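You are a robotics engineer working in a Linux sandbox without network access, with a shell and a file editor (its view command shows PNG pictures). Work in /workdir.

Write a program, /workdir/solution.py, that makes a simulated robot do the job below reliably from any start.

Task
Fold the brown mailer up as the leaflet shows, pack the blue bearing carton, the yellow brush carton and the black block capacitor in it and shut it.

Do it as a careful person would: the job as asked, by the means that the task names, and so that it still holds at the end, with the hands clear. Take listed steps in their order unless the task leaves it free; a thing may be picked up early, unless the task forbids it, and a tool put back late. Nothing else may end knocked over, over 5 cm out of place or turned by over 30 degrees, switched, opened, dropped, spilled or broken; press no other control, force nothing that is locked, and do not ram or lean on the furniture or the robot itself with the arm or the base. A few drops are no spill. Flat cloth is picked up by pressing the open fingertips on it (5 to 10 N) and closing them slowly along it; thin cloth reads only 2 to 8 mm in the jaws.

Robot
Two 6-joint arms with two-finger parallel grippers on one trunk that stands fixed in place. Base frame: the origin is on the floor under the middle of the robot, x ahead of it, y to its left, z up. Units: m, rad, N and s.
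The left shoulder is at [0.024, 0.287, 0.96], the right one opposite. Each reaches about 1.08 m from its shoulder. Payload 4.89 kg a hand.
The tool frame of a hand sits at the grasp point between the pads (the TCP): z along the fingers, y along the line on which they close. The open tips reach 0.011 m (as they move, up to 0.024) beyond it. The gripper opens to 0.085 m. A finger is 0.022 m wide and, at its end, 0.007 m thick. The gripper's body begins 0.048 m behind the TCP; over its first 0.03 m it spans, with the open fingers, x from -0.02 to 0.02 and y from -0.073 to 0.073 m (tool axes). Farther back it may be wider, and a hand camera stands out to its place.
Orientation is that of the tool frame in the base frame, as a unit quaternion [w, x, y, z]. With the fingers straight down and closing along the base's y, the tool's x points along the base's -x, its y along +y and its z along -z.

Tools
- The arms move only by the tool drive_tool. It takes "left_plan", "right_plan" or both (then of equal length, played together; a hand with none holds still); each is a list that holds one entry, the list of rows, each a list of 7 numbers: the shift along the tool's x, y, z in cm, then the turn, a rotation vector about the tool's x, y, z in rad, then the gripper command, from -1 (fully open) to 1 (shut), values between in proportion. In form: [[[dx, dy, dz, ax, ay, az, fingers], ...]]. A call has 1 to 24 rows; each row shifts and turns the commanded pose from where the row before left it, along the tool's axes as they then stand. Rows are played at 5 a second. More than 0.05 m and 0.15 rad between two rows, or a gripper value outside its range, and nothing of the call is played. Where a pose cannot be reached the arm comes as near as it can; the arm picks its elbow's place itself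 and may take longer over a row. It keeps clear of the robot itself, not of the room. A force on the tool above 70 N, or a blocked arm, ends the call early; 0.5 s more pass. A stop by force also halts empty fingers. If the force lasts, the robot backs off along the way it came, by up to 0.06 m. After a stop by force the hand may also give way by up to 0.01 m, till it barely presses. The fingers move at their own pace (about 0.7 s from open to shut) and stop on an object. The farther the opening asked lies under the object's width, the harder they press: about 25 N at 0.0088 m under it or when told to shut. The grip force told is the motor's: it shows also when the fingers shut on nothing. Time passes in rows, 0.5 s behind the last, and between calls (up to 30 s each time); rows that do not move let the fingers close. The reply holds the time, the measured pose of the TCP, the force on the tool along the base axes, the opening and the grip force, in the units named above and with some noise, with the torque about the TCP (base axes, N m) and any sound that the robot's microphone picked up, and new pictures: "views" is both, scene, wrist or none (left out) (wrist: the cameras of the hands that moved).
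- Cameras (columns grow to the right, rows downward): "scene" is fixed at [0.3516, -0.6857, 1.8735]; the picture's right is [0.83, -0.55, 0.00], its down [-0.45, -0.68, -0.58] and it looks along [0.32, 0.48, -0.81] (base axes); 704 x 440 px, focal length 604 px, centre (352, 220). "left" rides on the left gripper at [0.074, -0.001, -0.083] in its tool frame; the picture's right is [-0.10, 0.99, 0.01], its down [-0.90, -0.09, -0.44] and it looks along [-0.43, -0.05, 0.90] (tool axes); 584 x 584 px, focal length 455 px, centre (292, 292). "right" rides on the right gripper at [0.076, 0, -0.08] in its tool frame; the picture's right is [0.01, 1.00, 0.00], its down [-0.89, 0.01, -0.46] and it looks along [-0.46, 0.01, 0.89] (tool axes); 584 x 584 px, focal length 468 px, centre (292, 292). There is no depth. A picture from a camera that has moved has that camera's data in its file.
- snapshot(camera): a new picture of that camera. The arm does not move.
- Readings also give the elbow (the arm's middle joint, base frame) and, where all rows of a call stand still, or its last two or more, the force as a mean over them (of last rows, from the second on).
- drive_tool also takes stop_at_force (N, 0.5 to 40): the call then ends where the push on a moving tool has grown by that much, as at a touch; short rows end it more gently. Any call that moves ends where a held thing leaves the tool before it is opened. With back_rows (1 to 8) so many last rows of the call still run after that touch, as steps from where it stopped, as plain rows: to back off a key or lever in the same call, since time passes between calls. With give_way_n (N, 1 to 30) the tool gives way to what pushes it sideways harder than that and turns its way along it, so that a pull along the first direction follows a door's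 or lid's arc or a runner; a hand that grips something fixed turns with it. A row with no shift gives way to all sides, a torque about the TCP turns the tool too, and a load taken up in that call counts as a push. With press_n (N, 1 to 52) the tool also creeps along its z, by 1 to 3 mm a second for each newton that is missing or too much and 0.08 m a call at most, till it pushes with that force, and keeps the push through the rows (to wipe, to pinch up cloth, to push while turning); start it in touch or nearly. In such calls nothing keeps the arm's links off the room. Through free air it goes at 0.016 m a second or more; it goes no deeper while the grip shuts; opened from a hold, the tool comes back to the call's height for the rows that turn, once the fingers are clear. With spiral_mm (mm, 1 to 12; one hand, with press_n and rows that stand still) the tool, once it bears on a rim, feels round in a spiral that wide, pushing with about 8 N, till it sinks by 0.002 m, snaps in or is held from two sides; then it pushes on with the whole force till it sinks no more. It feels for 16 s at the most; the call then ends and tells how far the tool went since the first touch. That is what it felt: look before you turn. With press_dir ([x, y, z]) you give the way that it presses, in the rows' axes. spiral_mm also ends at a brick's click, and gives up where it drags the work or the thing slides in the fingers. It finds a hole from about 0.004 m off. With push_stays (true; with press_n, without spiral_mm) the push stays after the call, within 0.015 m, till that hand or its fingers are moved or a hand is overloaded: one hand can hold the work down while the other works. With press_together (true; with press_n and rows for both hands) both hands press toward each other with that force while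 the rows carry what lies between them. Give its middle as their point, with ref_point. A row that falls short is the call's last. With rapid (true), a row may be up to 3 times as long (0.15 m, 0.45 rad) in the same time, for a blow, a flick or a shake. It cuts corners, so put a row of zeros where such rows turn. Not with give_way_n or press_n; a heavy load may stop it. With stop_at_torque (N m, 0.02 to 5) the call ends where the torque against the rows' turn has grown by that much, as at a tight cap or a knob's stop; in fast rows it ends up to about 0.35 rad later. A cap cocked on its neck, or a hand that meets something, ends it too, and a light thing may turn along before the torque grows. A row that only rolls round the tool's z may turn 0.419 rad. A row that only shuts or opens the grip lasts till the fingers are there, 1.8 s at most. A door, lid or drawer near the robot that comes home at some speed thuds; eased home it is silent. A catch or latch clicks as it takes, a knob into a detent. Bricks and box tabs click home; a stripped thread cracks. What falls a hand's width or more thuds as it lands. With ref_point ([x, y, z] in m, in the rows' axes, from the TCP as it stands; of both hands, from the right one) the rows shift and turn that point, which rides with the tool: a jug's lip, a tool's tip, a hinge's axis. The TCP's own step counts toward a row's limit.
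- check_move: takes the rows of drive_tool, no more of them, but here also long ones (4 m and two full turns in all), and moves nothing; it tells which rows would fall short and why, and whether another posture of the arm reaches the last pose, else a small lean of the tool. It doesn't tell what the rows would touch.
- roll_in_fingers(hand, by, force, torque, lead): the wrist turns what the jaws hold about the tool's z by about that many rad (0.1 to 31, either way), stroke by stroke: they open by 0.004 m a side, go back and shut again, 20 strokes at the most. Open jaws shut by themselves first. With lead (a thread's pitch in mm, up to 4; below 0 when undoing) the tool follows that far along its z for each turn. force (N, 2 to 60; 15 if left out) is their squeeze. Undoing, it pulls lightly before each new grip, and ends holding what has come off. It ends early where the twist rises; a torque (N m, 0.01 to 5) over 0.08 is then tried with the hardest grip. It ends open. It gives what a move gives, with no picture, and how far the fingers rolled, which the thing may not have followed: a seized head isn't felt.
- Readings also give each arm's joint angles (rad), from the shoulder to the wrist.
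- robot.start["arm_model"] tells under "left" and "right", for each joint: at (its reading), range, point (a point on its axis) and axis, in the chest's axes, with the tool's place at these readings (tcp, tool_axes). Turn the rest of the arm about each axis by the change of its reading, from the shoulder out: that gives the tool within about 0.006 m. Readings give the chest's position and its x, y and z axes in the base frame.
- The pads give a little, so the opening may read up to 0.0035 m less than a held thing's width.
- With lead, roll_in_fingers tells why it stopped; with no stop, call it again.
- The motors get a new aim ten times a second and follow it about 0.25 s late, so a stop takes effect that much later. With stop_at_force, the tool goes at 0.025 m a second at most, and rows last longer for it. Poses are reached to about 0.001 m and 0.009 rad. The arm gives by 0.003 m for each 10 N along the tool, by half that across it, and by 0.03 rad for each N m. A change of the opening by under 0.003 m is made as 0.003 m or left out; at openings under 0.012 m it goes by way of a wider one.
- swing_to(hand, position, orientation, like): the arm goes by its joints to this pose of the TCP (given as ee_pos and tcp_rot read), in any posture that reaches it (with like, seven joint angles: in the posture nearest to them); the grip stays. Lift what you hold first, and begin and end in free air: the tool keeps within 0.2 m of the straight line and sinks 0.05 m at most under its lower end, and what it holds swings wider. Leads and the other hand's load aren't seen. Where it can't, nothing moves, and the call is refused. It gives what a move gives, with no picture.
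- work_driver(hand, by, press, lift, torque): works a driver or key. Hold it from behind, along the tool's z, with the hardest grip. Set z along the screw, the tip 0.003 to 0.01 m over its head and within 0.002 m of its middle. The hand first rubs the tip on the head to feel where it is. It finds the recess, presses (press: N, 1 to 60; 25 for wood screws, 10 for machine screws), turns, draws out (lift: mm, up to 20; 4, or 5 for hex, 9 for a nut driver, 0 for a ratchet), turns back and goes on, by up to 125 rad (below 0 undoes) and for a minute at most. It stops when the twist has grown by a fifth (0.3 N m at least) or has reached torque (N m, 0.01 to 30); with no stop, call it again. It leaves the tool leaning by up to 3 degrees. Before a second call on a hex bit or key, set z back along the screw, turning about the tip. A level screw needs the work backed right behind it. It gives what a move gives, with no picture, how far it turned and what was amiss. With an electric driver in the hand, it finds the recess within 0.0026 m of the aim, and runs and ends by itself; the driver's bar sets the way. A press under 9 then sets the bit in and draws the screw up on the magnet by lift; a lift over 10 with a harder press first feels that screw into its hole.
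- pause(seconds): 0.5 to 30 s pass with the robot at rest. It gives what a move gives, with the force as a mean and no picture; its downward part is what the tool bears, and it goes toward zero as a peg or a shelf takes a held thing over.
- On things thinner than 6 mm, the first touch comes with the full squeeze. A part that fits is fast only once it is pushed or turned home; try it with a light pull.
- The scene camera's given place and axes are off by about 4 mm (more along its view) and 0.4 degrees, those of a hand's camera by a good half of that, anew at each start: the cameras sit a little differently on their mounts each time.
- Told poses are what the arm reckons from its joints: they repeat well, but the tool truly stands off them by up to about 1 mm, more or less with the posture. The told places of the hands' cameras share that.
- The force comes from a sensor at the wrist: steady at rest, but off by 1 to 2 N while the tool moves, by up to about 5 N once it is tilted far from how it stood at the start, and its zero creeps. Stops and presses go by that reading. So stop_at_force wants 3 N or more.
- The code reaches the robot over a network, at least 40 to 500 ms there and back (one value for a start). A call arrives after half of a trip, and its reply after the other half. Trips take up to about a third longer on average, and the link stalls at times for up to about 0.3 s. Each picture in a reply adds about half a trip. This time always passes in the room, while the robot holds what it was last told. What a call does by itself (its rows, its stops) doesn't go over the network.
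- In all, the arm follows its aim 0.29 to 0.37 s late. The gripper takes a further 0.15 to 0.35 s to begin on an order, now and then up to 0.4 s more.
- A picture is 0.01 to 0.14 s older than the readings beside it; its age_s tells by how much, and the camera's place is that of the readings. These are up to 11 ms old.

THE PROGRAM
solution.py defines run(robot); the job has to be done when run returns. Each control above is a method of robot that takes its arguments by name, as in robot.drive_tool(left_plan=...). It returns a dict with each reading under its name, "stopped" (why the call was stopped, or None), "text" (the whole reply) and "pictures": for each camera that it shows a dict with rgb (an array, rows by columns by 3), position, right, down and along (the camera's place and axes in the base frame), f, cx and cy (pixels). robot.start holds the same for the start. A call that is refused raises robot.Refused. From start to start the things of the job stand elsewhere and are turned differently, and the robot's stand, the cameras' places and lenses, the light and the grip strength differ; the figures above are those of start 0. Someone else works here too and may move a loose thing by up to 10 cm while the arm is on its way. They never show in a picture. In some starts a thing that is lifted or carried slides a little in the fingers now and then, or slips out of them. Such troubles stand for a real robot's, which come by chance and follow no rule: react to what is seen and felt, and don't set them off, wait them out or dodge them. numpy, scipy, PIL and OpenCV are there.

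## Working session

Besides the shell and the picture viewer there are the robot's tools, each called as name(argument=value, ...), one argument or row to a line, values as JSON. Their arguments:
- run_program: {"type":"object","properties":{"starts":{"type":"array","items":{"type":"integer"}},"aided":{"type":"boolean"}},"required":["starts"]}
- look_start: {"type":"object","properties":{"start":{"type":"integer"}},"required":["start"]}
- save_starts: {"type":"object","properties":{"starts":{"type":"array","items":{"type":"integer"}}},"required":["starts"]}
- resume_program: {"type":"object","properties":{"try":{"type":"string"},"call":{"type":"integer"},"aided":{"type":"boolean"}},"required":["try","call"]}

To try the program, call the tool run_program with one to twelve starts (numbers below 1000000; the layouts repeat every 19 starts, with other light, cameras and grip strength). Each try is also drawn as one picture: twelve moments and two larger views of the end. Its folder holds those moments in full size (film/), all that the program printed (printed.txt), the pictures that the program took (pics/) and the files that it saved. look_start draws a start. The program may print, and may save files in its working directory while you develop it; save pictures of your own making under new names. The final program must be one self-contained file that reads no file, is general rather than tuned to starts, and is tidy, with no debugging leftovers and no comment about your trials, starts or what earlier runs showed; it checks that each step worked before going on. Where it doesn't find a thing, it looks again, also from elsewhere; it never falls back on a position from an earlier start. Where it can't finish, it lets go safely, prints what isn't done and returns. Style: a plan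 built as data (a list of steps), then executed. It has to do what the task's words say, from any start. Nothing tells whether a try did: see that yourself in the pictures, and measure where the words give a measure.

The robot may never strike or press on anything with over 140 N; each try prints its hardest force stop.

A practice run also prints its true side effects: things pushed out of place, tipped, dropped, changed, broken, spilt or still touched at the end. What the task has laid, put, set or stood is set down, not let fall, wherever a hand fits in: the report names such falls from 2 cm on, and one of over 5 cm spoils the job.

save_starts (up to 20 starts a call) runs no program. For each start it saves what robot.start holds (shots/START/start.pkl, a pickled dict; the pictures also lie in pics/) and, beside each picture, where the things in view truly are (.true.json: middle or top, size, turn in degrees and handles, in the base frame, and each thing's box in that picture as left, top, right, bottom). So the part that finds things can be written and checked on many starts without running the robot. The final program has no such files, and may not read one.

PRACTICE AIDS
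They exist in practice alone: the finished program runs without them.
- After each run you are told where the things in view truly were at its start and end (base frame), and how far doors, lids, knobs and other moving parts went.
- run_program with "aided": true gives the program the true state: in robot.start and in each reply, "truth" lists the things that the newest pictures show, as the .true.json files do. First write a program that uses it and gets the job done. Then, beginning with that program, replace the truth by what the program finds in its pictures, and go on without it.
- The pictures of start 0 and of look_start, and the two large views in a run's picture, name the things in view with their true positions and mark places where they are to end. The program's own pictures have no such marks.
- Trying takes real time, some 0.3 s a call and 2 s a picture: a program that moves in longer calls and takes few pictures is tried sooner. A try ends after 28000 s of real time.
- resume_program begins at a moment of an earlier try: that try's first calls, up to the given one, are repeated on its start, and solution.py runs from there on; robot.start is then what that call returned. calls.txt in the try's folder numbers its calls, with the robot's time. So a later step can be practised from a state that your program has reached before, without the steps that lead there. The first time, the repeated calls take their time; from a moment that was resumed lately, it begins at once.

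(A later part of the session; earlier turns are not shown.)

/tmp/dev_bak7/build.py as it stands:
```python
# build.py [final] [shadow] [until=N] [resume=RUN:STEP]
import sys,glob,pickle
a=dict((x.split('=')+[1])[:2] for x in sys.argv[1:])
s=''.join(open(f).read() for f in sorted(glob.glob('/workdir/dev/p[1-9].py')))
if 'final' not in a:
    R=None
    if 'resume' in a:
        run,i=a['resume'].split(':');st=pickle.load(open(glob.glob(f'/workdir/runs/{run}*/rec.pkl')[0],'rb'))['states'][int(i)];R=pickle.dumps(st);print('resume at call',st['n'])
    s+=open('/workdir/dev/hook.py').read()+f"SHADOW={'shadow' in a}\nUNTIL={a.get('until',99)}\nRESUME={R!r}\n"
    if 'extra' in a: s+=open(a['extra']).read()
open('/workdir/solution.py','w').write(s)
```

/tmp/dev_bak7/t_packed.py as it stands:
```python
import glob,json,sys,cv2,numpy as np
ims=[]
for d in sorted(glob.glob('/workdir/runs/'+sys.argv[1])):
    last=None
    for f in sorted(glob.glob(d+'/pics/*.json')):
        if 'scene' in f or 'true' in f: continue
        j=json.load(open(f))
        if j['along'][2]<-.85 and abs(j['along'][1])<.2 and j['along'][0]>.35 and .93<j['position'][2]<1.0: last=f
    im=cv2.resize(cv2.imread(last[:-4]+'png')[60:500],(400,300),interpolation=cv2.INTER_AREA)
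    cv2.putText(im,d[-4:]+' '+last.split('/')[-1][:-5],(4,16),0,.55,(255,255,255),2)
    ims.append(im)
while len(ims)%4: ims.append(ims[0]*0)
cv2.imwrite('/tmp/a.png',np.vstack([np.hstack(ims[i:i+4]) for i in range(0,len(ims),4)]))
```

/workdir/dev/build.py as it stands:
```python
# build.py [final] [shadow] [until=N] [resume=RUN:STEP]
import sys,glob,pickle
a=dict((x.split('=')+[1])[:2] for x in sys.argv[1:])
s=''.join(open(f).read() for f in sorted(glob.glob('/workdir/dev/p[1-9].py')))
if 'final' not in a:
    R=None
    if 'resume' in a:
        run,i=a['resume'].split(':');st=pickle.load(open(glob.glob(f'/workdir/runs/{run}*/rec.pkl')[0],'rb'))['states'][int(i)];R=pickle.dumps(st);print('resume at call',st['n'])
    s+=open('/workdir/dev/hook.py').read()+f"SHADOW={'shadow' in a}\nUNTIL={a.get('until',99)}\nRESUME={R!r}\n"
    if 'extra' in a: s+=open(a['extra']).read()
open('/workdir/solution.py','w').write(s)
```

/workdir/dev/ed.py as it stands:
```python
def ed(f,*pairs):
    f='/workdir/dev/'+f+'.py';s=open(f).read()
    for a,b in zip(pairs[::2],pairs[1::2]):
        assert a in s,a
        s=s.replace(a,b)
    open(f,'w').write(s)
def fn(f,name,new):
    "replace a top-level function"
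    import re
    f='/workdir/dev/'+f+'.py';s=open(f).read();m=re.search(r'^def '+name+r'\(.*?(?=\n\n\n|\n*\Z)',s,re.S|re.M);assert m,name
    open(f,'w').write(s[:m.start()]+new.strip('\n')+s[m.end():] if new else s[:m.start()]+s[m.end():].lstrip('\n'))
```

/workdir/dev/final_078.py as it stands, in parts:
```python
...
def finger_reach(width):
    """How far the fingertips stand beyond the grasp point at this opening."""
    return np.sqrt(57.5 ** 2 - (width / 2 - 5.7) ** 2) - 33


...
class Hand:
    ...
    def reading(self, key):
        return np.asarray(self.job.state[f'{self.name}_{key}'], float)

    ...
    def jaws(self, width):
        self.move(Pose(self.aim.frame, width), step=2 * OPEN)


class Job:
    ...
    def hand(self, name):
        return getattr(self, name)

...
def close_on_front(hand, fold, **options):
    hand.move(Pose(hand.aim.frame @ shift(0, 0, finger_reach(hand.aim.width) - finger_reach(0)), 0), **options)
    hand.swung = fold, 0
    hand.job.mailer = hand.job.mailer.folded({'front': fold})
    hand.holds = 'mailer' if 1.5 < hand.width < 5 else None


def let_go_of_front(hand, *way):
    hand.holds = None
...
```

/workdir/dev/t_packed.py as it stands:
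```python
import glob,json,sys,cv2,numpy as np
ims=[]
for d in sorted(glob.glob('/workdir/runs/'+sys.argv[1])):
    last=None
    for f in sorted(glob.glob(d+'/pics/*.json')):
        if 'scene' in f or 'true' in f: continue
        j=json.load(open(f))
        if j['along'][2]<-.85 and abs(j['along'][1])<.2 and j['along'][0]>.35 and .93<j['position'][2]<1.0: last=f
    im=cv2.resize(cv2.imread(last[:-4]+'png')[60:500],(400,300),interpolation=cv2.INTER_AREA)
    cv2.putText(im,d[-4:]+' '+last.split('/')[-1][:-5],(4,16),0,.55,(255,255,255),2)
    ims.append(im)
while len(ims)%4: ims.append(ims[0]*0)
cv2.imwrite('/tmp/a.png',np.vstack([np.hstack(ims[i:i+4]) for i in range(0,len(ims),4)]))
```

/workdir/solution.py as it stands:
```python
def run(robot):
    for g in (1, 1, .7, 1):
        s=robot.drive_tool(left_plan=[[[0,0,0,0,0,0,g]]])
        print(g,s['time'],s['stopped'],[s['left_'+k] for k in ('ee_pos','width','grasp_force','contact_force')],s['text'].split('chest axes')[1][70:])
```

```bash
cd /workdir && cat > /tmp/e3.py <<'EOF'
import sys
sys.path.insert(0,'dev')
from ed import *
ed('p5','''finger_reach(0)), 0), **options)
    hand.swung = fold, 0
''','''finger_reach(0)), 0), **options)
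    for _ in range(2):
        if hand.width >= 5 or hand.reading('grasp_force') < 10:    # stalled fingers go on only after opening
            hand.jaws(13)
            hand.jaws(0)
    hand.swung = fold, 0
''')
EOF
python3 /tmp/e3.py && python3 dev/build.py final && cp solution.py dev/final_082.py && diff dev/final_078.py solution.py; awk 'length>120' solution.py | wc -l
echo "grip readings (width, force) of the gripping hand in logged runs:"; for f in runs/076_*/log.txt runs/075_*/log.txt; do grep -B3 "^#6 " $f | grep "^    \." | tail -1 | grep -o "w[0-9]\.[0-9] g[0-9]*"; done | sort | uniq -c | tr '\n' ';'; echo
for d in runs/079_*; do s=$(awk '{printf "%s",substr($4,1,1)}' $d/calls.txt); echo "${d#*start} releases=$(echo $s | grep -o 'sdddd*pdds' | wc -l) grips=$(echo $s | grep -oE 'sdddd(pd)*ps' | wc -l) swings=$(grep -c swing_to $d/calls.txt)"; done
mkdir -p /tmp/hold && sed -i "s/    im=cv2.resize(cv2.imread(last/    if last is None: continue\n    im=cv2.resize(cv2.imread(last/" dev/t_packed.py && python3 dev/t_packed.py '079_*'
```

```text
929a930,933
>     for _ in range(2):
>         if hand.width >= 5 or hand.reading('grasp_force') < 10:    # stalled fingers go on only after opening
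>             hand.jaws(13)
>             hand.jaws(0)
0
grip readings (width, force) of the gripping hand in logged runs:
      1 w2.7 g21;      1 w2.7 g24;      2 w2.7 g27;      1 w2.7 g32;      1 w2.8 g22;      1 w2.8 g33;      2 w2.9 g26;      1 w2.9 g27;      1 w2.9 g28;      1 w2.9 g30;      1 w2.9 g31;      1 w2.9 g32;      1 w3.0 g22;      1 w3.0 g38;      1 w3.1 g20;      1 w3.2 g25;
8021 releases=10 grips=4 swings=0
8027 releases=8 grips=5 swings=13
8030 releases=10 grips=3 swings=0
8031 releases=10 grips=3 swings=0
8032 releases=10 grips=3 swings=0
8033 releases=10 grips=5 swings=0
8034 releases=10 grips=3 swings=0
8035 releases=10 grips=3 swings=0
8036 releases=10 grips=3 swings=0
8040 releases=10 grips=3 swings=0
8046 releases=0 grips=0 swings=13
8065 releases=8 grips=4 swings=13
```

View /tmp/a.png

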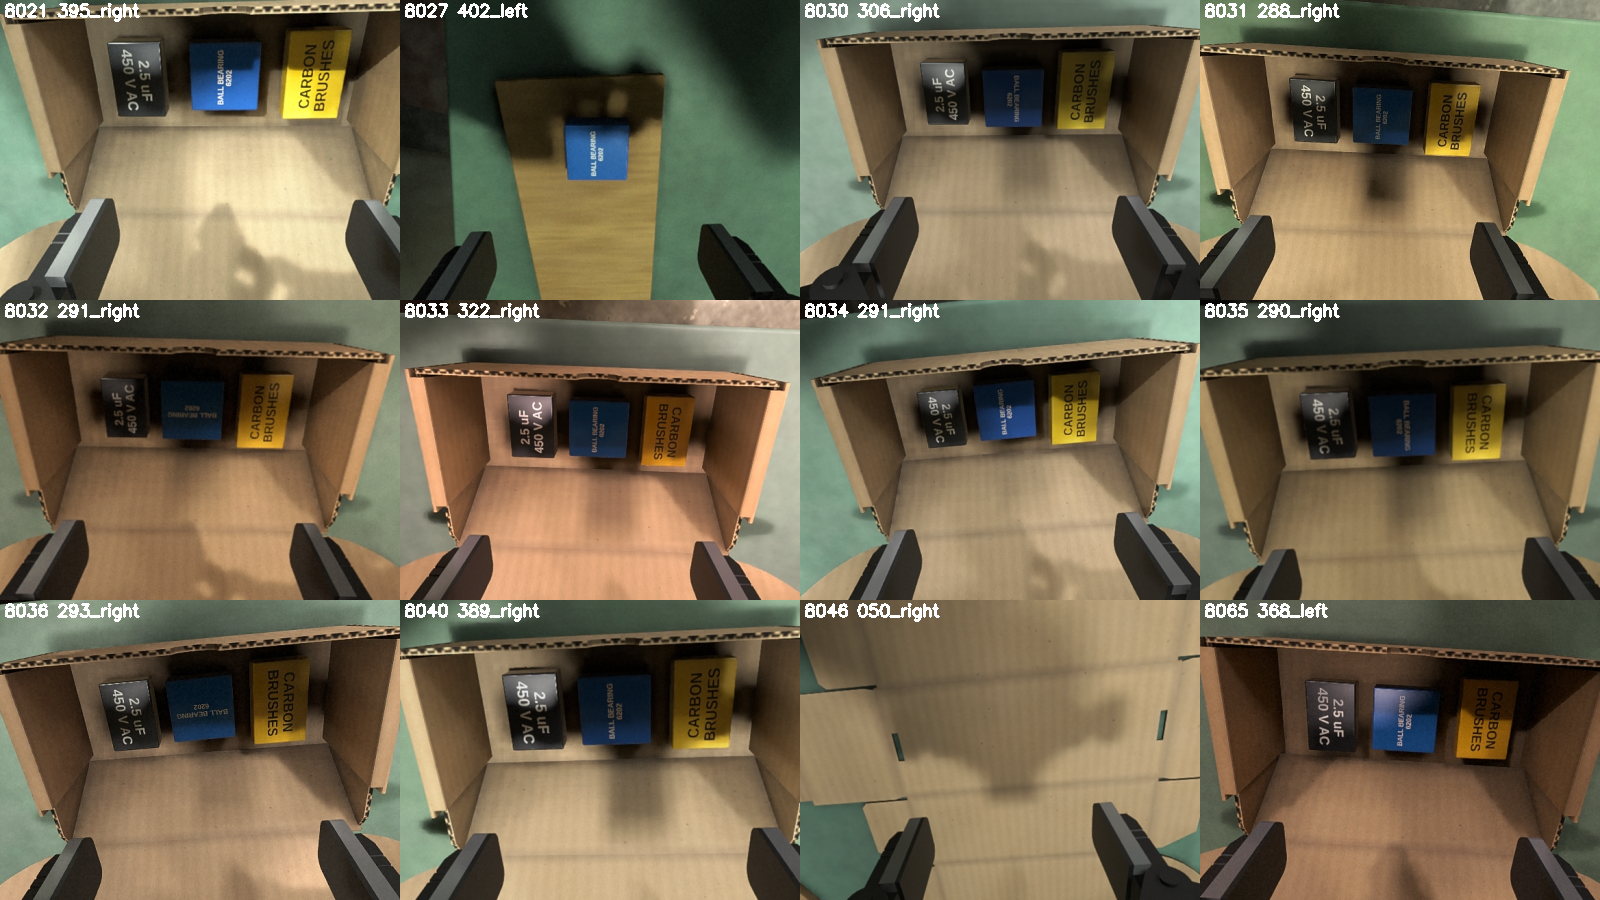

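```bash
cd /workdir && sed -i "s/abs(j\['along'\]\[1\])<.2 and j\['along'\]\[0\]>.35/abs(j['along'][1])<.27 and j['along'][0]>.3/" dev/t_packed.py && python3 dev/t_packed.py '079_start8027' && python3 -c "
import cv2;cv2.imwrite('/tmp/b.png',cv2.imread('/tmp/a.png')[:,:400])"; cmp solution.py dev/final_082.py && echo final in place
```

```text
final in place
```

View /tmp/b.png

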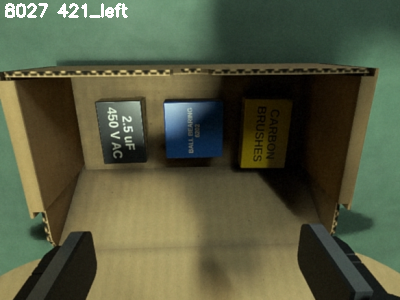

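run_program(
  starts=[8046,9006,9008,9009,9010,9012,9014,9015,9017,9019,9022,9024],
)

```text
start 8046: the program ran to its end; ended at 1159 s after 445 calls; force stops 0; side effects: none; picture: runs/082_start8046/film.png
truly, at the start (base frame, m): brown mailer middle [0.753, 0.157, 0.74], turned -95.0 degrees; blue bearing carton middle [0.787, -0.146, 0.755], turned -163.0 degrees; brown mailer inside top [0.757, 0.156, 0.741], turned -95.0 degrees; yellow brush carton middle [0.866, -0.109, 0.754], turned -5.0 degrees; black block capacitor middle [0.965, -0.091, 0.754], turned -59.0 degrees; brown mailer left front ear middle [0.687, 0.276, 0.74], turned to -0.0 degrees (shut 90.0, open 0.0); brown mailer front wall middle [0.676, 0.163, 0.74], turned to -0.0 degrees (shut 90.0, open 0.0); brown mailer left outer wall middle [0.764, 0.29, 0.74], turned to -0.0 degrees (shut 90.0, open 0.0); brown mailer left wall top middle [0.767, 0.329, 0.74], turned to -0.0 degrees (shut 90.0, open 0.0); brown mailer left inner wall middle [0.77, 0.367, 0.74], turned to -0.0 degrees (shut 90.0, open 0.0); brown mailer right front ear middle [0.668, 0.051, 0.74], turned to -0.0 degrees (shut 90.0, open 0.0); brown mailer left back ear middle [0.837, 0.263, 0.74], turned to 0.0 degrees (shut 90.0, open 0.0); brown mailer back wall middle [0.829, 0.15, 0.74], turned to -0.0 degrees (shut 90.0, open 0.0); brown mailer right outer wall middle [0.741, 0.023, 0.74], turned to -0.0 degrees (shut 90.0, open 0.0); brown mailer right wall top middle [0.738, -0.015, 0.74], turned to -0.0 degrees (shut 90.0, open 0.0); brown mailer right back ear middle [0.818, 0.038, 0.74], turned to 0.0 degrees (shut 90.0, open 0.0)
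truly, at the end (base frame, m): brown mailer right wall top middle [0.831, 0.176, 0.811], turned to 89.9 degrees (shut 90.0, open 0.0); brown mailer left wall top middle [0.81, 0.366, 0.811], turned to 93.7 degrees (shut 90.0, open 0.0); brown mailer right lid wing middle [0.834, 0.185, 0.785], turned to 89.9 degrees (shut 90.0, open 0.0); brown mailer left lid wing middle [0.814, 0.358, 0.784], turned to 89.5 degrees (shut 90.0, open 0.0); brown mailer right outer wall middle [0.832, 0.173, 0.776], turned to 89.6 degrees (shut 90.0, open 0.0); brown mailer left outer wall middle [0.809, 0.369, 0.776], turned to 89.6 degrees (shut 90.0, open 0.0); brown mailer right inner wall middle [0.831, 0.18, 0.776], turned to 89.5 degrees (shut 90.0, open 0.0); brown mailer right front ear middle [0.808, 0.174, 0.774], turned to 89.5 degrees (shut 90.0, open 0.0); brown mailer left inner wall middle [0.81, 0.362, 0.776], turned to 85.7 degrees (shut 90.0, open 0.0); brown mailer left front ear middle [0.786, 0.363, 0.774], turned to 89.3 degrees (shut 90.0, open 0.0); brown mailer lid middle [0.821, 0.271, 0.809], turned to 91.1 degrees (shut 90.0, open 0.0); brown mailer tuck flap middle [0.782, 0.267, 0.776], turned to 88.6 degrees (shut 90.0, open 0.0); brown mailer front wall middle [0.779, 0.266, 0.775], turned to 89.3 degrees (shut 90.0, open 0.0); brown mailer back wall middle [0.861, 0.276, 0.775], turned to 91.1 degrees (shut 90.0, open 0.0); order board middle [0.871, -0.127, 0.743], turned -70.0 degrees; mailer leaflet middle [1.146, 0.177, 0.871], turned -84.0 degrees
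truly, parts that move: brown mailer left front ear turns from 90 (shut) to 0 (open) degrees: -0 at the start, -0 to 166.7 on the way, 89.3 at the end; brown mailer front wall turns from 90 (shut) to 0 (open) degrees: -0 at the start, -0 to 116.3 on the way, 89.3 at the end; brown mailer left outer wall turns from 90 (shut) to 0 (open) degrees: -0 at the start, -0.3 to 90.5 on the way, 89.6 at the end; brown mailer left wall top turns from 90 (shut) to 0 (open) degrees: -0 at the start, -0.1 to 99.7 on the way, 93.7 at the end; brown mailer left inner wall turns from 90 (shut) to 0 (open) degrees: -0 at the start, -0 to 109.5 on the way, 85.7 at the end; brown mailer right front ear turns from 90 (shut) to 0 (open) degrees: -0 at the start, -0 to 156.5 on the way, 89.5 at the end; brown mailer left back ear turns from 90 (shut) to 0 (open) degrees: 0 at the start, 0 to 124.3 on the way, 89.3 at the end; brown mailer back wall turns from 90 (shut) to 0 (open) degrees: -0 at the start, -0 to 117.9 on the way, 91.1 at the end
The mailer is folded, packed and shut.

start 9006: the program ran to its end; ended at 683 s after 357 calls; force stops 0; side effects: none; picture: runs/082_start9006/film.png
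truly, at the start (base frame, m): brown mailer middle [0.726, 0.012, 0.729], turned -86.0 degrees; blue bearing carton middle [0.72, -0.328, 0.745], turned 178.0 degrees; brown mailer inside top [0.73, 0.012, 0.731], turned -86.0 degrees; yellow brush carton middle [0.824, -0.337, 0.745], turned -48.0 degrees; black block capacitor middle [0.916, -0.324, 0.746], turned -79.0 degrees; brown mailer left front ear middle [0.643, 0.119, 0.729], turned to -0.0 degrees (shut 90.0, open 0.0); brown mailer front wall middle [0.649, 0.007, 0.729], turned to -0.0 degrees (shut 90.0, open 0.0); brown mailer left outer wall middle [0.717, 0.146, 0.729], turned to -0.0 degrees (shut 90.0, open 0.0); brown mailer left wall top middle [0.714, 0.184, 0.729], turned to -0.0 degrees (shut 90.0, open 0.0); brown mailer left inner wall middle [0.711, 0.222, 0.729], turned to -0.0 degrees (shut 90.0, open 0.0); brown mailer left back ear middle [0.793, 0.13, 0.729], turned to 0.0 degrees (shut 90.0, open 0.0); order board middle [0.816, -0.325, 0.733], turned -95.0 degrees; brown mailer right inner wall middle [0.74, -0.198, 0.729], turned to -0.0 degrees (shut 90.0, open 0.0); brown mailer right front ear middle [0.658, -0.106, 0.729], turned to -0.0 degrees (shut 90.0, open 0.0); brown mailer back wall middle [0.803, 0.017, 0.729], turned to -0.0 degrees (shut 90.0, open 0.0); brown mailer right wall top middle [0.737, -0.161, 0.729], turned to -0.0 degrees (shut 90.0, open 0.0)
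truly, at the end (base frame, m): brown mailer middle [0.666, -0.084, 0.729], turned -89.0 degrees; brown mailer left wall top middle [0.664, 0.011, 0.8], turned to 94.0 degrees (shut 90.0, open 0.0); brown mailer right wall top middle [0.668, -0.179, 0.8], turned to 94.6 degrees (shut 90.0, open 0.0); brown mailer left lid wing middle [0.667, 0.003, 0.774], turned to 90.1 degrees (shut 90.0, open 0.0); brown mailer right lid wing middle [0.671, -0.171, 0.774], turned to 90.2 degrees (shut 90.0, open 0.0); brown mailer left outer wall middle [0.664, 0.015, 0.765], turned to 89.6 degrees (shut 90.0, open 0.0); brown mailer right outer wall middle [0.668, -0.182, 0.765], turned to 89.6 degrees (shut 90.0, open 0.0); brown mailer left inner wall middle [0.664, 0.007, 0.765], turned to 85.4 degrees (shut 90.0, open 0.0); brown mailer left front ear middle [0.64, 0.011, 0.763], turned to 89.3 degrees (shut 90.0, open 0.0); brown mailer right inner wall middle [0.668, -0.175, 0.765], turned to 84.8 degrees (shut 90.0, open 0.0); brown mailer right front ear middle [0.644, -0.18, 0.763], turned to 89.3 degrees (shut 90.0, open 0.0); brown mailer lid middle [0.666, -0.084, 0.799], turned to 91.0 degrees (shut 90.0, open 0.0); brown mailer tuck flap middle [0.627, -0.085, 0.765], turned to 88.7 degrees (shut 90.0, open 0.0); brown mailer front wall middle [0.624, -0.085, 0.765], turned to 89.3 degrees (shut 90.0, open 0.0); brown mailer back wall middle [0.707, -0.083, 0.765], turned to 91.1 degrees (shut 90.0, open 0.0); order board middle [0.816, -0.325, 0.733], turned -95.0 degrees
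truly, parts that move: brown mailer left front ear turns from 90 (shut) to 0 (open) degrees: -0 at the start, -0 to 155.3 on the way, 89.3 at the end; brown mailer front wall turns from 90 (shut) to 0 (open) degrees: -0 at the start, -0 to 113.8 on the way, 89.3 at the end; brown mailer left outer wall turns from 90 (shut) to 0 (open) degrees: -0 at the start, -0.1 to 90.3 on the way, 89.6 at the end; brown mailer left wall top turns from 90 (shut) to 0 (open) degrees: -0 at the start, -0 to 100.2 on the way, 94 at the end; brown mailer left inner wall turns from 90 (shut) to 0 (open) degrees: -0 at the start, -0 to 109.9 on the way, 85.4 at the end; brown mailer left back ear turns from 90 (shut) to 0 (open) degrees: 0 at the start, 0 to 129.6 on the way, 89.3 at the end; brown mailer right inner wall turns from 90 (shut) to 0 (open) degrees: -0 at the start, -0 to 99 on the way, 84.8 at the end; brown mailer right front ear turns from 90 (shut) to 0 (open) degrees: -0 at the start, -0 to 155.9 on the way, 89.3 at the end
The mailer is folded, packed and shut.

start 9008: the program ran to its end; ended at 790 s after 405 calls; force stops 0; side effects: none; picture: runs/082_start9008/film.png
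truly, at the start (base frame, m): brown mailer middle [0.754, 0.079, 0.734], turned -93.0 degrees; blue bearing carton middle [0.751, -0.232, 0.75], turned 27.0 degrees; brown mailer inside top [0.758, 0.079, 0.736], turned -93.0 degrees; yellow brush carton middle [0.865, -0.22, 0.75], turned -170.0 degrees; black block capacitor middle [0.938, -0.157, 0.75], turned 130.0 degrees; brown mailer left front ear middle [0.684, 0.196, 0.734], turned to -0.0 degrees (shut 90.0, open 0.0); brown mailer front wall middle [0.677, 0.083, 0.734], turned to -0.0 degrees (shut 90.0, open 0.0); brown mailer left outer wall middle [0.76, 0.213, 0.734], turned to -0.0 degrees (shut 90.0, open 0.0); brown mailer left wall top middle [0.763, 0.252, 0.734], turned to -0.0 degrees (shut 90.0, open 0.0); brown mailer left inner wall middle [0.764, 0.29, 0.734], turned to -0.0 degrees (shut 90.0, open 0.0); brown mailer right front ear middle [0.673, -0.029, 0.734], turned to -0.0 degrees (shut 90.0, open 0.0); brown mailer right inner wall middle [0.743, -0.131, 0.734], turned to -0.0 degrees (shut 90.0, open 0.0); order board middle [0.855, -0.201, 0.738], turned -71.0 degrees; brown mailer left back ear middle [0.834, 0.188, 0.734], turned to 0.0 degrees (shut 90.0, open 0.0); brown mailer right wall top middle [0.745, -0.093, 0.734], turned to -0.0 degrees (shut 90.0, open 0.0)
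truly, at the end (base frame, m): brown mailer middle [0.685, 0.014, 0.734], turned -84.0 degrees; brown mailer left wall top middle [0.675, 0.109, 0.805], turned to 94.5 degrees (shut 90.0, open 0.0); brown mailer right wall top middle [0.695, -0.08, 0.805], turned to 94.7 degrees (shut 90.0, open 0.0); brown mailer left lid wing middle [0.68, 0.101, 0.779], turned to 89.8 degrees (shut 90.0, open 0.0); brown mailer right lid wing middle [0.697, -0.072, 0.779], turned to 89.2 degrees (shut 90.0, open 0.0); brown mailer left outer wall middle [0.675, 0.112, 0.77], turned to 89.6 degrees (shut 90.0, open 0.0); brown mailer right outer wall middle [0.695, -0.084, 0.77], turned to 89.6 degrees (shut 90.0, open 0.0); brown mailer left inner wall middle [0.676, 0.105, 0.77], turned to 84.9 degrees (shut 90.0, open 0.0); brown mailer left front ear middle [0.652, 0.106, 0.768], turned to 89.3 degrees (shut 90.0, open 0.0); brown mailer right front ear middle [0.671, -0.083, 0.768], turned to 89.3 degrees (shut 90.0, open 0.0); brown mailer right inner wall middle [0.694, -0.077, 0.77], turned to 84.7 degrees (shut 90.0, open 0.0); brown mailer lid middle [0.685, 0.014, 0.804], turned to 91.1 degrees (shut 90.0, open 0.0); brown mailer tuck flap middle [0.646, 0.01, 0.77], turned to 88.5 degrees (shut 90.0, open 0.0); brown mailer front wall middle [0.643, 0.01, 0.77], turned to 89.3 degrees (shut 90.0, open 0.0); brown mailer back wall middle [0.726, 0.018, 0.77], turned to 91.1 degrees (shut 90.0, open 0.0); order board middle [0.853, -0.199, 0.738], turned -71.0 degrees
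truly, parts that move: brown mailer left front ear turns from 90 (shut) to 0 (open) degrees: -0 at the start, -0 to 153.6 on the way, 89.3 at the end; brown mailer front wall turns from 90 (shut) to 0 (open) degrees: -0 at the start, -0 to 114.5 on the way, 89.3 at the end; brown mailer left outer wall turns from 90 (shut) to 0 (open) degrees: -0 at the start, -0.4 to 90.3 on the way, 89.6 at the end; brown mailer left wall top turns from 90 (shut) to 0 (open) degrees: -0 at the start, -0 to 100.1 on the way, 94.5 at the end; brown mailer left inner wall turns from 90 (shut) to 0 (open) degrees: -0 at the start, -0 to 109.8 on the way, 84.9 at the end; brown mailer right front ear turns from 90 (shut) to 0 (open) degrees: -0 at the start, -0 to 158.4 on the way, 89.3 at the end; brown mailer right inner wall turns from 90 (shut) to 0 (open) degrees: -0 at the start, -0 to 99 on the way, 84.7 at the end; brown mailer left back ear turns from 90 (shut) to 0 (open) degrees: 0 at the start, 0 to 130.5 on the way, 89.4 at the end
The mailer is folded, packed and shut.

start 9009: the program ran to its end; ended at 915 s after 438 calls; force stops 0; side effects: none; picture: runs/082_start9009/film.png
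truly, at the start (base frame, m): brown mailer middle [0.705, 0.18, 0.726], turned -73.0 degrees; blue bearing carton middle [0.687, -0.148, 0.741], turned 148.0 degrees; brown mailer inside top [0.709, 0.181, 0.727], turned -73.0 degrees; yellow brush carton middle [0.778, -0.133, 0.742], turned 162.0 degrees; black block capacitor middle [0.871, -0.127, 0.742], turned 0.0 degrees; brown mailer front wall middle [0.632, 0.157, 0.726], turned to -0.0 degrees (shut 90.0, open 0.0); brown mailer left front ear middle [0.6, 0.266, 0.726], turned to -0.0 degrees (shut 90.0, open 0.0); brown mailer left outer wall middle [0.665, 0.308, 0.726], turned to -0.0 degrees (shut 90.0, open 0.0); brown mailer left wall top middle [0.654, 0.345, 0.726], turned to -0.0 degrees (shut 90.0, open 0.0); brown mailer right front ear middle [0.667, 0.05, 0.726], turned to -0.0 degrees (shut 90.0, open 0.0); brown mailer left inner wall middle [0.643, 0.381, 0.726], turned to -0.0 degrees (shut 90.0, open 0.0); brown mailer left back ear middle [0.743, 0.31, 0.726], turned to 0.0 degrees (shut 90.0, open 0.0); brown mailer back wall middle [0.779, 0.203, 0.726], turned to -0.0 degrees (shut 90.0, open 0.0); brown mailer right outer wall middle [0.745, 0.052, 0.726], turned to -0.0 degrees (shut 90.0, open 0.0); brown mailer right wall top middle [0.756, 0.015, 0.726], turned to -0.0 degrees (shut 90.0, open 0.0); brown mailer right back ear middle [0.81, 0.095, 0.726], turned to 0.0 degrees (shut 90.0, open 0.0)
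truly, at the end (base frame, m): brown mailer middle [0.668, 0.083, 0.726], turned -85.0 degrees; brown mailer right wall top middle [0.676, -0.012, 0.796], turned to 94.3 degrees (shut 90.0, open 0.0); brown mailer left wall top middle [0.661, 0.178, 0.796], turned to 93.9 degrees (shut 90.0, open 0.0); brown mailer right lid wing middle [0.678, -0.004, 0.77], turned to 90.0 degrees (shut 90.0, open 0.0); brown mailer left lid wing middle [0.664, 0.17, 0.77], turned to 89.7 degrees (shut 90.0, open 0.0); brown mailer right outer wall middle [0.676, -0.015, 0.761], turned to 89.6 degrees (shut 90.0, open 0.0); brown mailer left outer wall middle [0.66, 0.181, 0.761], turned to 89.6 degrees (shut 90.0, open 0.0); brown mailer right inner wall middle [0.676, -0.008, 0.761], turned to 85.1 degrees (shut 90.0, open 0.0); brown mailer right front ear middle [0.652, -0.014, 0.759], turned to 89.3 degrees (shut 90.0, open 0.0); brown mailer left inner wall middle [0.661, 0.174, 0.762], turned to 85.5 degrees (shut 90.0, open 0.0); brown mailer left front ear middle [0.637, 0.176, 0.759], turned to 89.3 degrees (shut 90.0, open 0.0); brown mailer lid middle [0.668, 0.083, 0.795], turned to 91.0 degrees (shut 90.0, open 0.0); brown mailer tuck flap middle [0.629, 0.08, 0.762], turned to 88.7 degrees (shut 90.0, open 0.0); brown mailer front wall middle [0.626, 0.079, 0.761], turned to 89.3 degrees (shut 90.0, open 0.0); brown mailer back wall middle [0.709, 0.086, 0.761], turned to 91.1 degrees (shut 90.0, open 0.0); order board middle [0.786, -0.145, 0.729], turned -86.0 degrees
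truly, parts that move: brown mailer front wall turns from 90 (shut) to 0 (open) degrees: -0 at the start, -0 to 116.4 on the way, 89.3 at the end; brown mailer left front ear turns from 90 (shut) to 0 (open) degrees: -0 at the start, -0 to 153.7 on the way, 89.3 at the end; brown mailer left outer wall turns from 90 (shut) to 0 (open) degrees: -0 at the start, -0 to 90.3 on the way, 89.6 at the end; brown mailer left wall top turns from 90 (shut) to 0 (open) degrees: -0 at the start, -0 to 100 on the way, 93.9 at the end; brown mailer right front ear turns from 90 (shut) to 0 (open) degrees: -0 at the start, -0 to 154.8 on the way, 89.3 at the end; brown mailer left inner wall turns from 90 (shut) to 0 (open) degrees: -0 at the start, -0 to 109.6 on the way, 85.5 at the end; brown mailer left back ear turns from 90 (shut) to 0 (open) degrees: 0 at the start, 0 to 128.2 on the way, 89.3 at the end; brown mailer back wall turns from 90 (shut) to 0 (open) degrees: -0 at the start, -0 to 119.5 on the way, 91.1 at the end
The mailer is folded, packed and shut.

start 9010: the program ran to its end; ended at 709 s after 355 calls; force stops 0; side effects: none; picture: runs/082_start9010/film.png
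truly, at the start (base frame, m): brown mailer middle [0.735, 0.082, 0.729], turned -75.0 degrees; blue bearing carton middle [0.788, -0.203, 0.744], turned 150.0 degrees; brown mailer inside top [0.739, 0.083, 0.73], turned -75.0 degrees; yellow brush carton middle [0.859, -0.19, 0.744], turned -74.0 degrees; black block capacitor middle [0.958, -0.197, 0.744], turned 23.0 degrees; brown mailer left front ear middle [0.633, 0.172, 0.729], turned to -0.0 degrees (shut 90.0, open 0.0); brown mailer left wall top middle [0.69, 0.249, 0.729], turned to -0.0 degrees (shut 90.0, open 0.0); brown mailer left inner wall middle [0.681, 0.285, 0.729], turned to -0.0 degrees (shut 90.0, open 0.0); brown mailer left outer wall middle [0.7, 0.211, 0.729], turned to -0.0 degrees (shut 90.0, open 0.0); brown mailer front wall middle [0.661, 0.062, 0.729], turned to -0.0 degrees (shut 90.0, open 0.0); brown mailer right front ear middle [0.691, -0.047, 0.729], turned to -0.0 degrees (shut 90.0, open 0.0); brown mailer right inner wall middle [0.789, -0.122, 0.729], turned to -0.0 degrees (shut 90.0, open 0.0); brown mailer right wall top middle [0.779, -0.085, 0.729], turned to -0.0 degrees (shut 90.0, open 0.0); brown mailer right outer wall middle [0.769, -0.048, 0.729], turned to -0.0 degrees (shut 90.0, open 0.0); brown mailer left back ear middle [0.779, 0.21, 0.729], turned to 0.0 degrees (shut 90.0, open 0.0); order board middle [0.884, -0.203, 0.732], turned -76.0 degrees
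truly, at the end (base frame, m): brown mailer middle [0.71, 0.014, 0.729], turned -87.0 degrees; brown mailer right wall top middle [0.715, -0.081, 0.8], turned to 91.9 degrees (shut 90.0, open 0.0); brown mailer left wall top middle [0.704, 0.109, 0.8], turned to 94.3 degrees (shut 90.0, open 0.0); brown mailer right lid wing middle [0.718, -0.073, 0.773], turned to 89.5 degrees (shut 90.0, open 0.0); brown mailer left lid wing middle [0.708, 0.102, 0.773], turned to 89.2 degrees (shut 90.0, open 0.0); brown mailer right outer wall middle [0.715, -0.084, 0.765], turned to 89.6 degrees (shut 90.0, open 0.0); brown mailer left outer wall middle [0.704, 0.113, 0.765], turned to 89.6 degrees (shut 90.0, open 0.0); brown mailer right inner wall middle [0.715, -0.077, 0.765], turned to 87.5 degrees (shut 90.0, open 0.0); brown mailer right front ear middle [0.691, -0.082, 0.763], turned to 89.3 degrees (shut 90.0, open 0.0); brown mailer left front ear middle [0.68, 0.108, 0.763], turned to 89.3 degrees (shut 90.0, open 0.0); brown mailer left inner wall middle [0.704, 0.106, 0.765], turned to 85.1 degrees (shut 90.0, open 0.0); brown mailer lid middle [0.71, 0.014, 0.798], turned to 91.2 degrees (shut 90.0, open 0.0); brown mailer tuck flap middle [0.671, 0.012, 0.765], turned to 88.5 degrees (shut 90.0, open 0.0); brown mailer front wall middle [0.668, 0.012, 0.764], turned to 89.3 degrees (shut 90.0, open 0.0); brown mailer back wall middle [0.75, 0.017, 0.764], turned to 91.1 degrees (shut 90.0, open 0.0); order board middle [0.884, -0.203, 0.732], turned -76.0 degrees
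truly, parts that move: brown mailer left front ear turns from 90 (shut) to 0 (open) degrees: -0 at the start, -0 to 155.2 on the way, 89.3 at the end; brown mailer left wall top turns from 90 (shut) to 0 (open) degrees: -0 at the start, -0 to 100 on the way, 94.3 at the end; brown mailer left inner wall turns from 90 (shut) to 0 (open) degrees: -0 at the start, -0 to 109.8 on the way, 85.1 at the end; brown mailer left outer wall turns from 90 (shut) to 0 (open) degrees: -0 at the start, -0 to 90.3 on the way, 89.6 at the end; brown mailer front wall turns from 90 (shut) to 0 (open) degrees: -0 at the start, -0 to 114 on the way, 89.3 at the end; brown mailer right front ear turns from 90 (shut) to 0 (open) degrees: -0 at the start, -0 to 154.1 on the way, 89.3 at the end; brown mailer right inner wall turns from 90 (shut) to 0 (open) degrees: -0 at the start, -0 to 100.2 on the way, 87.5 at the end; brown mailer right wall top turns from 90 (shut) to 0 (open) degrees: -0 at the start, -0 to 99.8 on the way, 91.9 at the end
The mailer is folded, packed and shut.

start 9012: the program ran to its end; ended at 775 s after 353 calls; force stops 0; side effects: none; picture: runs/082_start9012/film.png
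truly, at the start (base frame, m): brown mailer middle [0.759, -0.016, 0.727], turned -94.0 degrees; blue bearing carton middle [0.769, -0.378, 0.743], turned -159.0 degrees; brown mailer inside top [0.763, -0.017, 0.729], turned -94.0 degrees; yellow brush carton middle [0.861, -0.406, 0.743], turned 2.0 degrees; black block capacitor middle [0.937, -0.386, 0.743], turned -109.0 degrees; brown mailer left front ear middle [0.691, 0.101, 0.727], turned to -0.0 degrees (shut 90.0, open 0.0); brown mailer front wall middle [0.682, -0.012, 0.727], turned to -0.0 degrees (shut 90.0, open 0.0); brown mailer left outer wall middle [0.767, 0.117, 0.727], turned to -0.0 degrees (shut 90.0, open 0.0); brown mailer right front ear middle [0.677, -0.124, 0.727], turned to -0.0 degrees (shut 90.0, open 0.0); brown mailer right inner wall middle [0.746, -0.227, 0.727], turned to -0.0 degrees (shut 90.0, open 0.0); brown mailer left wall top middle [0.769, 0.156, 0.727], turned to -0.0 degrees (shut 90.0, open 0.0); brown mailer left inner wall middle [0.772, 0.194, 0.727], turned to -0.0 degrees (shut 90.0, open 0.0); order board middle [0.868, -0.378, 0.73], turned -102.0 degrees; brown mailer right wall top middle [0.748, -0.189, 0.727], turned to -0.0 degrees (shut 90.0, open 0.0); brown mailer left back ear middle [0.841, 0.092, 0.727], turned to 0.0 degrees (shut 90.0, open 0.0); brown mailer right outer wall middle [0.75, -0.15, 0.727], turned to -0.0 degrees (shut 90.0, open 0.0)
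truly, at the end (base frame, m): brown mailer left wall top middle [0.737, -0.022, 0.798], turned to 94.6 degrees (shut 90.0, open 0.0); brown mailer right wall top middle [0.72, -0.211, 0.798], turned to 93.6 degrees (shut 90.0, open 0.0); brown mailer left lid wing middle [0.739, -0.03, 0.772], turned to 89.6 degrees (shut 90.0, open 0.0); brown mailer right lid wing middle [0.724, -0.203, 0.772], turned to 89.6 degrees (shut 90.0, open 0.0); brown mailer left outer wall middle [0.737, -0.018, 0.763], turned to 89.6 degrees (shut 90.0, open 0.0); brown mailer right outer wall middle [0.719, -0.214, 0.763], turned to 89.6 degrees (shut 90.0, open 0.0); brown mailer left inner wall middle [0.737, -0.025, 0.763], turned to 84.8 degrees (shut 90.0, open 0.0); brown mailer left front ear middle [0.713, -0.019, 0.761], turned to 89.4 degrees (shut 90.0, open 0.0); brown mailer right inner wall middle [0.72, -0.207, 0.763], turned to 85.9 degrees (shut 90.0, open 0.0); brown mailer right front ear middle [0.696, -0.209, 0.761], turned to 89.3 degrees (shut 90.0, open 0.0); brown mailer lid middle [0.729, -0.116, 0.797], turned to 91.1 degrees (shut 90.0, open 0.0); brown mailer tuck flap middle [0.69, -0.113, 0.763], turned to 88.6 degrees (shut 90.0, open 0.0); brown mailer front wall middle [0.687, -0.113, 0.762], turned to 89.3 degrees (shut 90.0, open 0.0); brown mailer back wall middle [0.769, -0.12, 0.763], turned to 91.0 degrees (shut 90.0, open 0.0); order board middle [0.868, -0.378, 0.73], turned -102.0 degrees
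truly, parts that move: brown mailer left front ear turns from 90 (shut) to 0 (open) degrees: -0 at the start, -0 to 154.6 on the way, 89.4 at the end; brown mailer front wall turns from 90 (shut) to 0 (open) degrees: -0 at the start, -0 to 114.6 on the way, 89.3 at the end; brown mailer left outer wall turns from 90 (shut) to 0 (open) degrees: -0 at the start, -0.1 to 90.3 on the way, 89.6 at the end; brown mailer right front ear turns from 90 (shut) to 0 (open) degrees: -0 at the start, -0 to 155 on the way, 89.3 at the end; brown mailer right inner wall turns from 90 (shut) to 0 (open) degrees: -0 at the start, -0 to 109.5 on the way, 85.9 at the end; brown mailer left wall top turns from 90 (shut) to 0 (open) degrees: -0 at the start, -0 to 100 on the way, 94.6 at the end; brown mailer left inner wall turns from 90 (shut) to 0 (open) degrees: -0 at the start, -0 to 99.1 on the way, 84.8 at the end; brown mailer right wall top turns from 90 (shut) to 0 (open) degrees: -0 at the start, -0 to 100.2 on the way, 93.6 at the end
The mailer is folded, packed and shut.

start 9014: the program ran to its end; ended at 801 s after 390 calls; force stops 0; side effects: none; picture: runs/082_start9014/film.png
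truly, at the start (base frame, m): brown mailer middle [0.782, -0.064, 0.74], turned -76.0 degrees; blue bearing carton middle [0.727, -0.359, 0.755], turned 149.0 degrees; brown mailer inside top [0.785, -0.063, 0.741], turned -76.0 degrees; yellow brush carton middle [0.796, -0.373, 0.755], turned 72.0 degrees; black block capacitor middle [0.899, -0.392, 0.755], turned -2.0 degrees; brown mailer left front ear middle [0.682, 0.028, 0.74], turned to -0.0 degrees (shut 90.0, open 0.0); brown mailer front wall middle [0.707, -0.082, 0.74], turned to -0.0 degrees (shut 90.0, open 0.0); brown mailer left outer wall middle [0.749, 0.066, 0.74], turned to -0.0 degrees (shut 90.0, open 0.0); brown mailer left wall top middle [0.74, 0.104, 0.74], turned to -0.0 degrees (shut 90.0, open 0.0); brown mailer left inner wall middle [0.731, 0.141, 0.74], turned to -0.0 degrees (shut 90.0, open 0.0); order board middle [0.81, -0.375, 0.743], turned -113.0 degrees; brown mailer left back ear middle [0.828, 0.064, 0.74], turned to 0.0 degrees (shut 90.0, open 0.0); brown mailer right front ear middle [0.736, -0.191, 0.74], turned to -0.0 degrees (shut 90.0, open 0.0)
truly, at the end (base frame, m): brown mailer middle [0.742, -0.1, 0.74], turned -96.0 degrees; brown mailer right wall top middle [0.732, -0.195, 0.81], turned to 93.8 degrees (shut 90.0, open 0.0); brown mailer left wall top middle [0.753, -0.005, 0.81], turned to 94.1 degrees (shut 90.0, open 0.0); brown mailer right lid wing middle [0.736, -0.187, 0.784], turned to 89.2 degrees (shut 90.0, open 0.0); brown mailer left lid wing middle [0.755, -0.014, 0.784], turned to 89.9 degrees (shut 90.0, open 0.0); brown mailer right outer wall middle [0.731, -0.198, 0.775], turned to 89.6 degrees (shut 90.0, open 0.0); brown mailer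 left outer wall middle [0.753, -0.002, 0.775], turned to 89.6 degrees (shut 90.0, open 0.0); brown mailer right inner wall middle [0.732, -0.191, 0.776], turned to 85.6 degrees (shut 90.0, open 0.0); brown mailer right front ear middle [0.708, -0.192, 0.773], turned to 89.3 degrees (shut 90.0, open 0.0); brown mailer left inner wall middle [0.752, -0.009, 0.776], turned to 85.3 degrees (shut 90.0, open 0.0); brown mailer left front ear middle [0.729, -0.003, 0.773], turned to 89.5 degrees (shut 90.0, open 0.0); brown mailer lid middle [0.742, -0.1, 0.809], turned to 91.2 degrees (shut 90.0, open 0.0); brown mailer tuck flap middle [0.703, -0.096, 0.775], turned to 88.5 degrees (shut 90.0, open 0.0); brown mailer front wall middle [0.7, -0.095, 0.775], turned to 89.3 degrees (shut 90.0, open 0.0); brown mailer back wall middle [0.783, -0.105, 0.775], turned to 91.1 degrees (shut 90.0, open 0.0); order board middle [0.81, -0.375, 0.743], turned -113.0 degrees
truly, parts that move: brown mailer left front ear turns from 90 (shut) to 0 (open) degrees: -0 at the start, -0 to 156 on the way, 89.5 at the end; brown mailer front wall turns from 90 (shut) to 0 (open) degrees: -0 at the start, -0 to 114.4 on the way, 89.3 at the end; brown mailer left outer wall turns from 90 (shut) to 0 (open) degrees: -0 at the start, -0.2 to 90.3 on the way, 89.6 at the end; brown mailer left wall top turns from 90 (shut) to 0 (open) degrees: -0 at the start, -0 to 99.8 on the way, 94.1 at the end; brown mailer left inner wall turns from 90 (shut) to 0 (open) degrees: -0 at the start, -0 to 110 on the way, 85.3 at the end; brown mailer left back ear turns from 90 (shut) to 0 (open) degrees: 0 at the start, 0 to 130.2 on the way, 89.9 at the end; brown mailer right front ear turns from 90 (shut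) to 0 (open) degrees: -0 at the start, -0 to 154.7 on the way, 89.3 at the end; brown mailer right inner wall turns from 90 (shut) to 0 (open) degrees: -0 at the start, -0 to 109.7 on the way, 85.6 at the end
The mailer is folded, packed and shut.

start 9015: the program ran to its end; ended at 1110 s after 427 calls; force stops 0; side effects: none; picture: runs/082_start9015/film.png
truly, at the start (base frame, m): brown mailer middle [0.753, 0.157, 0.74], turned -95.0 degrees; blue bearing carton middle [0.787, -0.146, 0.755], turned -163.0 degrees; brown mailer inside top [0.757, 0.156, 0.741], turned -95.0 degrees; yellow brush carton middle [0.866, -0.109, 0.754], turned -5.0 degrees; black block capacitor middle [0.965, -0.091, 0.754], turned -59.0 degrees; brown mailer left front ear middle [0.687, 0.276, 0.74], turned to -0.0 degrees (shut 90.0, open 0.0); brown mailer front wall middle [0.676, 0.163, 0.74], turned to -0.0 degrees (shut 90.0, open 0.0); brown mailer left outer wall middle [0.764, 0.29, 0.74], turned to -0.0 degrees (shut 90.0, open 0.0); brown mailer left wall top middle [0.767, 0.329, 0.74], turned to -0.0 degrees (shut 90.0, open 0.0); brown mailer left inner wall middle [0.77, 0.367, 0.74], turned to -0.0 degrees (shut 90.0, open 0.0); brown mailer left back ear middle [0.837, 0.263, 0.74], turned to 0.0 degrees (shut 90.0, open 0.0); brown mailer right front ear middle [0.668, 0.051, 0.74], turned to -0.0 degrees (shut 90.0, open 0.0); brown mailer back wall middle [0.829, 0.15, 0.74], turned to -0.0 degrees (shut 90.0, open 0.0)
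truly, at the end (base frame, m): brown mailer middle [0.826, 0.275, 0.74], turned -85.0 degrees; brown mailer right wall top middle [0.834, 0.18, 0.811], turned to 93.4 degrees (shut 90.0, open 0.0); brown mailer left wall top middle [0.818, 0.37, 0.811], turned to 90.6 degrees (shut 90.0, open 0.0); brown mailer right lid wing middle [0.836, 0.189, 0.784], turned to 89.8 degrees (shut 90.0, open 0.0); brown mailer left lid wing middle [0.821, 0.362, 0.784], turned to 89.2 degrees (shut 90.0, open 0.0); brown mailer right outer wall middle [0.834, 0.177, 0.776], turned to 89.6 degrees (shut 90.0, open 0.0); brown mailer left outer wall middle [0.817, 0.373, 0.776], turned to 89.6 degrees (shut 90.0, open 0.0); brown mailer right inner wall middle [0.833, 0.184, 0.776], turned to 86.1 degrees (shut 90.0, open 0.0); brown mailer right front ear middle [0.81, 0.178, 0.774], turned to 89.6 degrees (shut 90.0, open 0.0); brown mailer left inner wall middle [0.818, 0.366, 0.776], turned to 88.8 degrees (shut 90.0, open 0.0); brown mailer left front ear middle [0.794, 0.368, 0.774], turned to 89.3 degrees (shut 90.0, open 0.0); brown mailer lid middle [0.826, 0.275, 0.809], turned to 91.1 degrees (shut 90.0, open 0.0); brown mailer tuck flap middle [0.787, 0.272, 0.776], turned to 88.6 degrees (shut 90.0, open 0.0); brown mailer front wall middle [0.784, 0.271, 0.775], turned to 89.3 degrees (shut 90.0, open 0.0); brown mailer back wall middle [0.866, 0.278, 0.775], turned to 91.1 degrees (shut 90.0, open 0.0); order board middle [0.871, -0.127, 0.743], turned -70.0 degrees
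truly, parts that move: brown mailer left front ear turns from 90 (shut) to 0 (open) degrees: -0 at the start, -0 to 161.3 on the way, 89.3 at the end; brown mailer front wall turns from 90 (shut) to 0 (open) degrees: -0 at the start, -0 to 115.6 on the way, 89.3 at the end; brown mailer left outer wall turns from 90 (shut) to 0 (open) degrees: -0 at the start, -0.2 to 90.4 on the way, 89.6 at the end; brown mailer left wall top turns from 90 (shut) to 0 (open) degrees: -0 at the start, -0 to 99.9 on the way, 90.6 at the end; brown mailer left inner wall turns from 90 (shut) to 0 (open) degrees: -0 at the start, -0 to 109.7 on the way, 88.8 at the end; brown mailer left back ear turns from 90 (shut) to 0 (open) degrees: 0 at the start, 0 to 133.1 on the way, 89.3 at the end; brown mailer right front ear turns from 90 (shut) to 0 (open) degrees: -0 at the start, -0 to 157.8 on the way, 89.6 at the end; brown mailer back wall turns from 90 (shut) to 0 (open) degrees: -0 at the start, -0 to 118.2 on the way, 91.1 at the end
The mailer is folded, packed and shut.

start 9017: the program ran to its end; ended at 711 s after 353 calls; force stops 0; side effects: none; picture: runs/082_start9017/film.png
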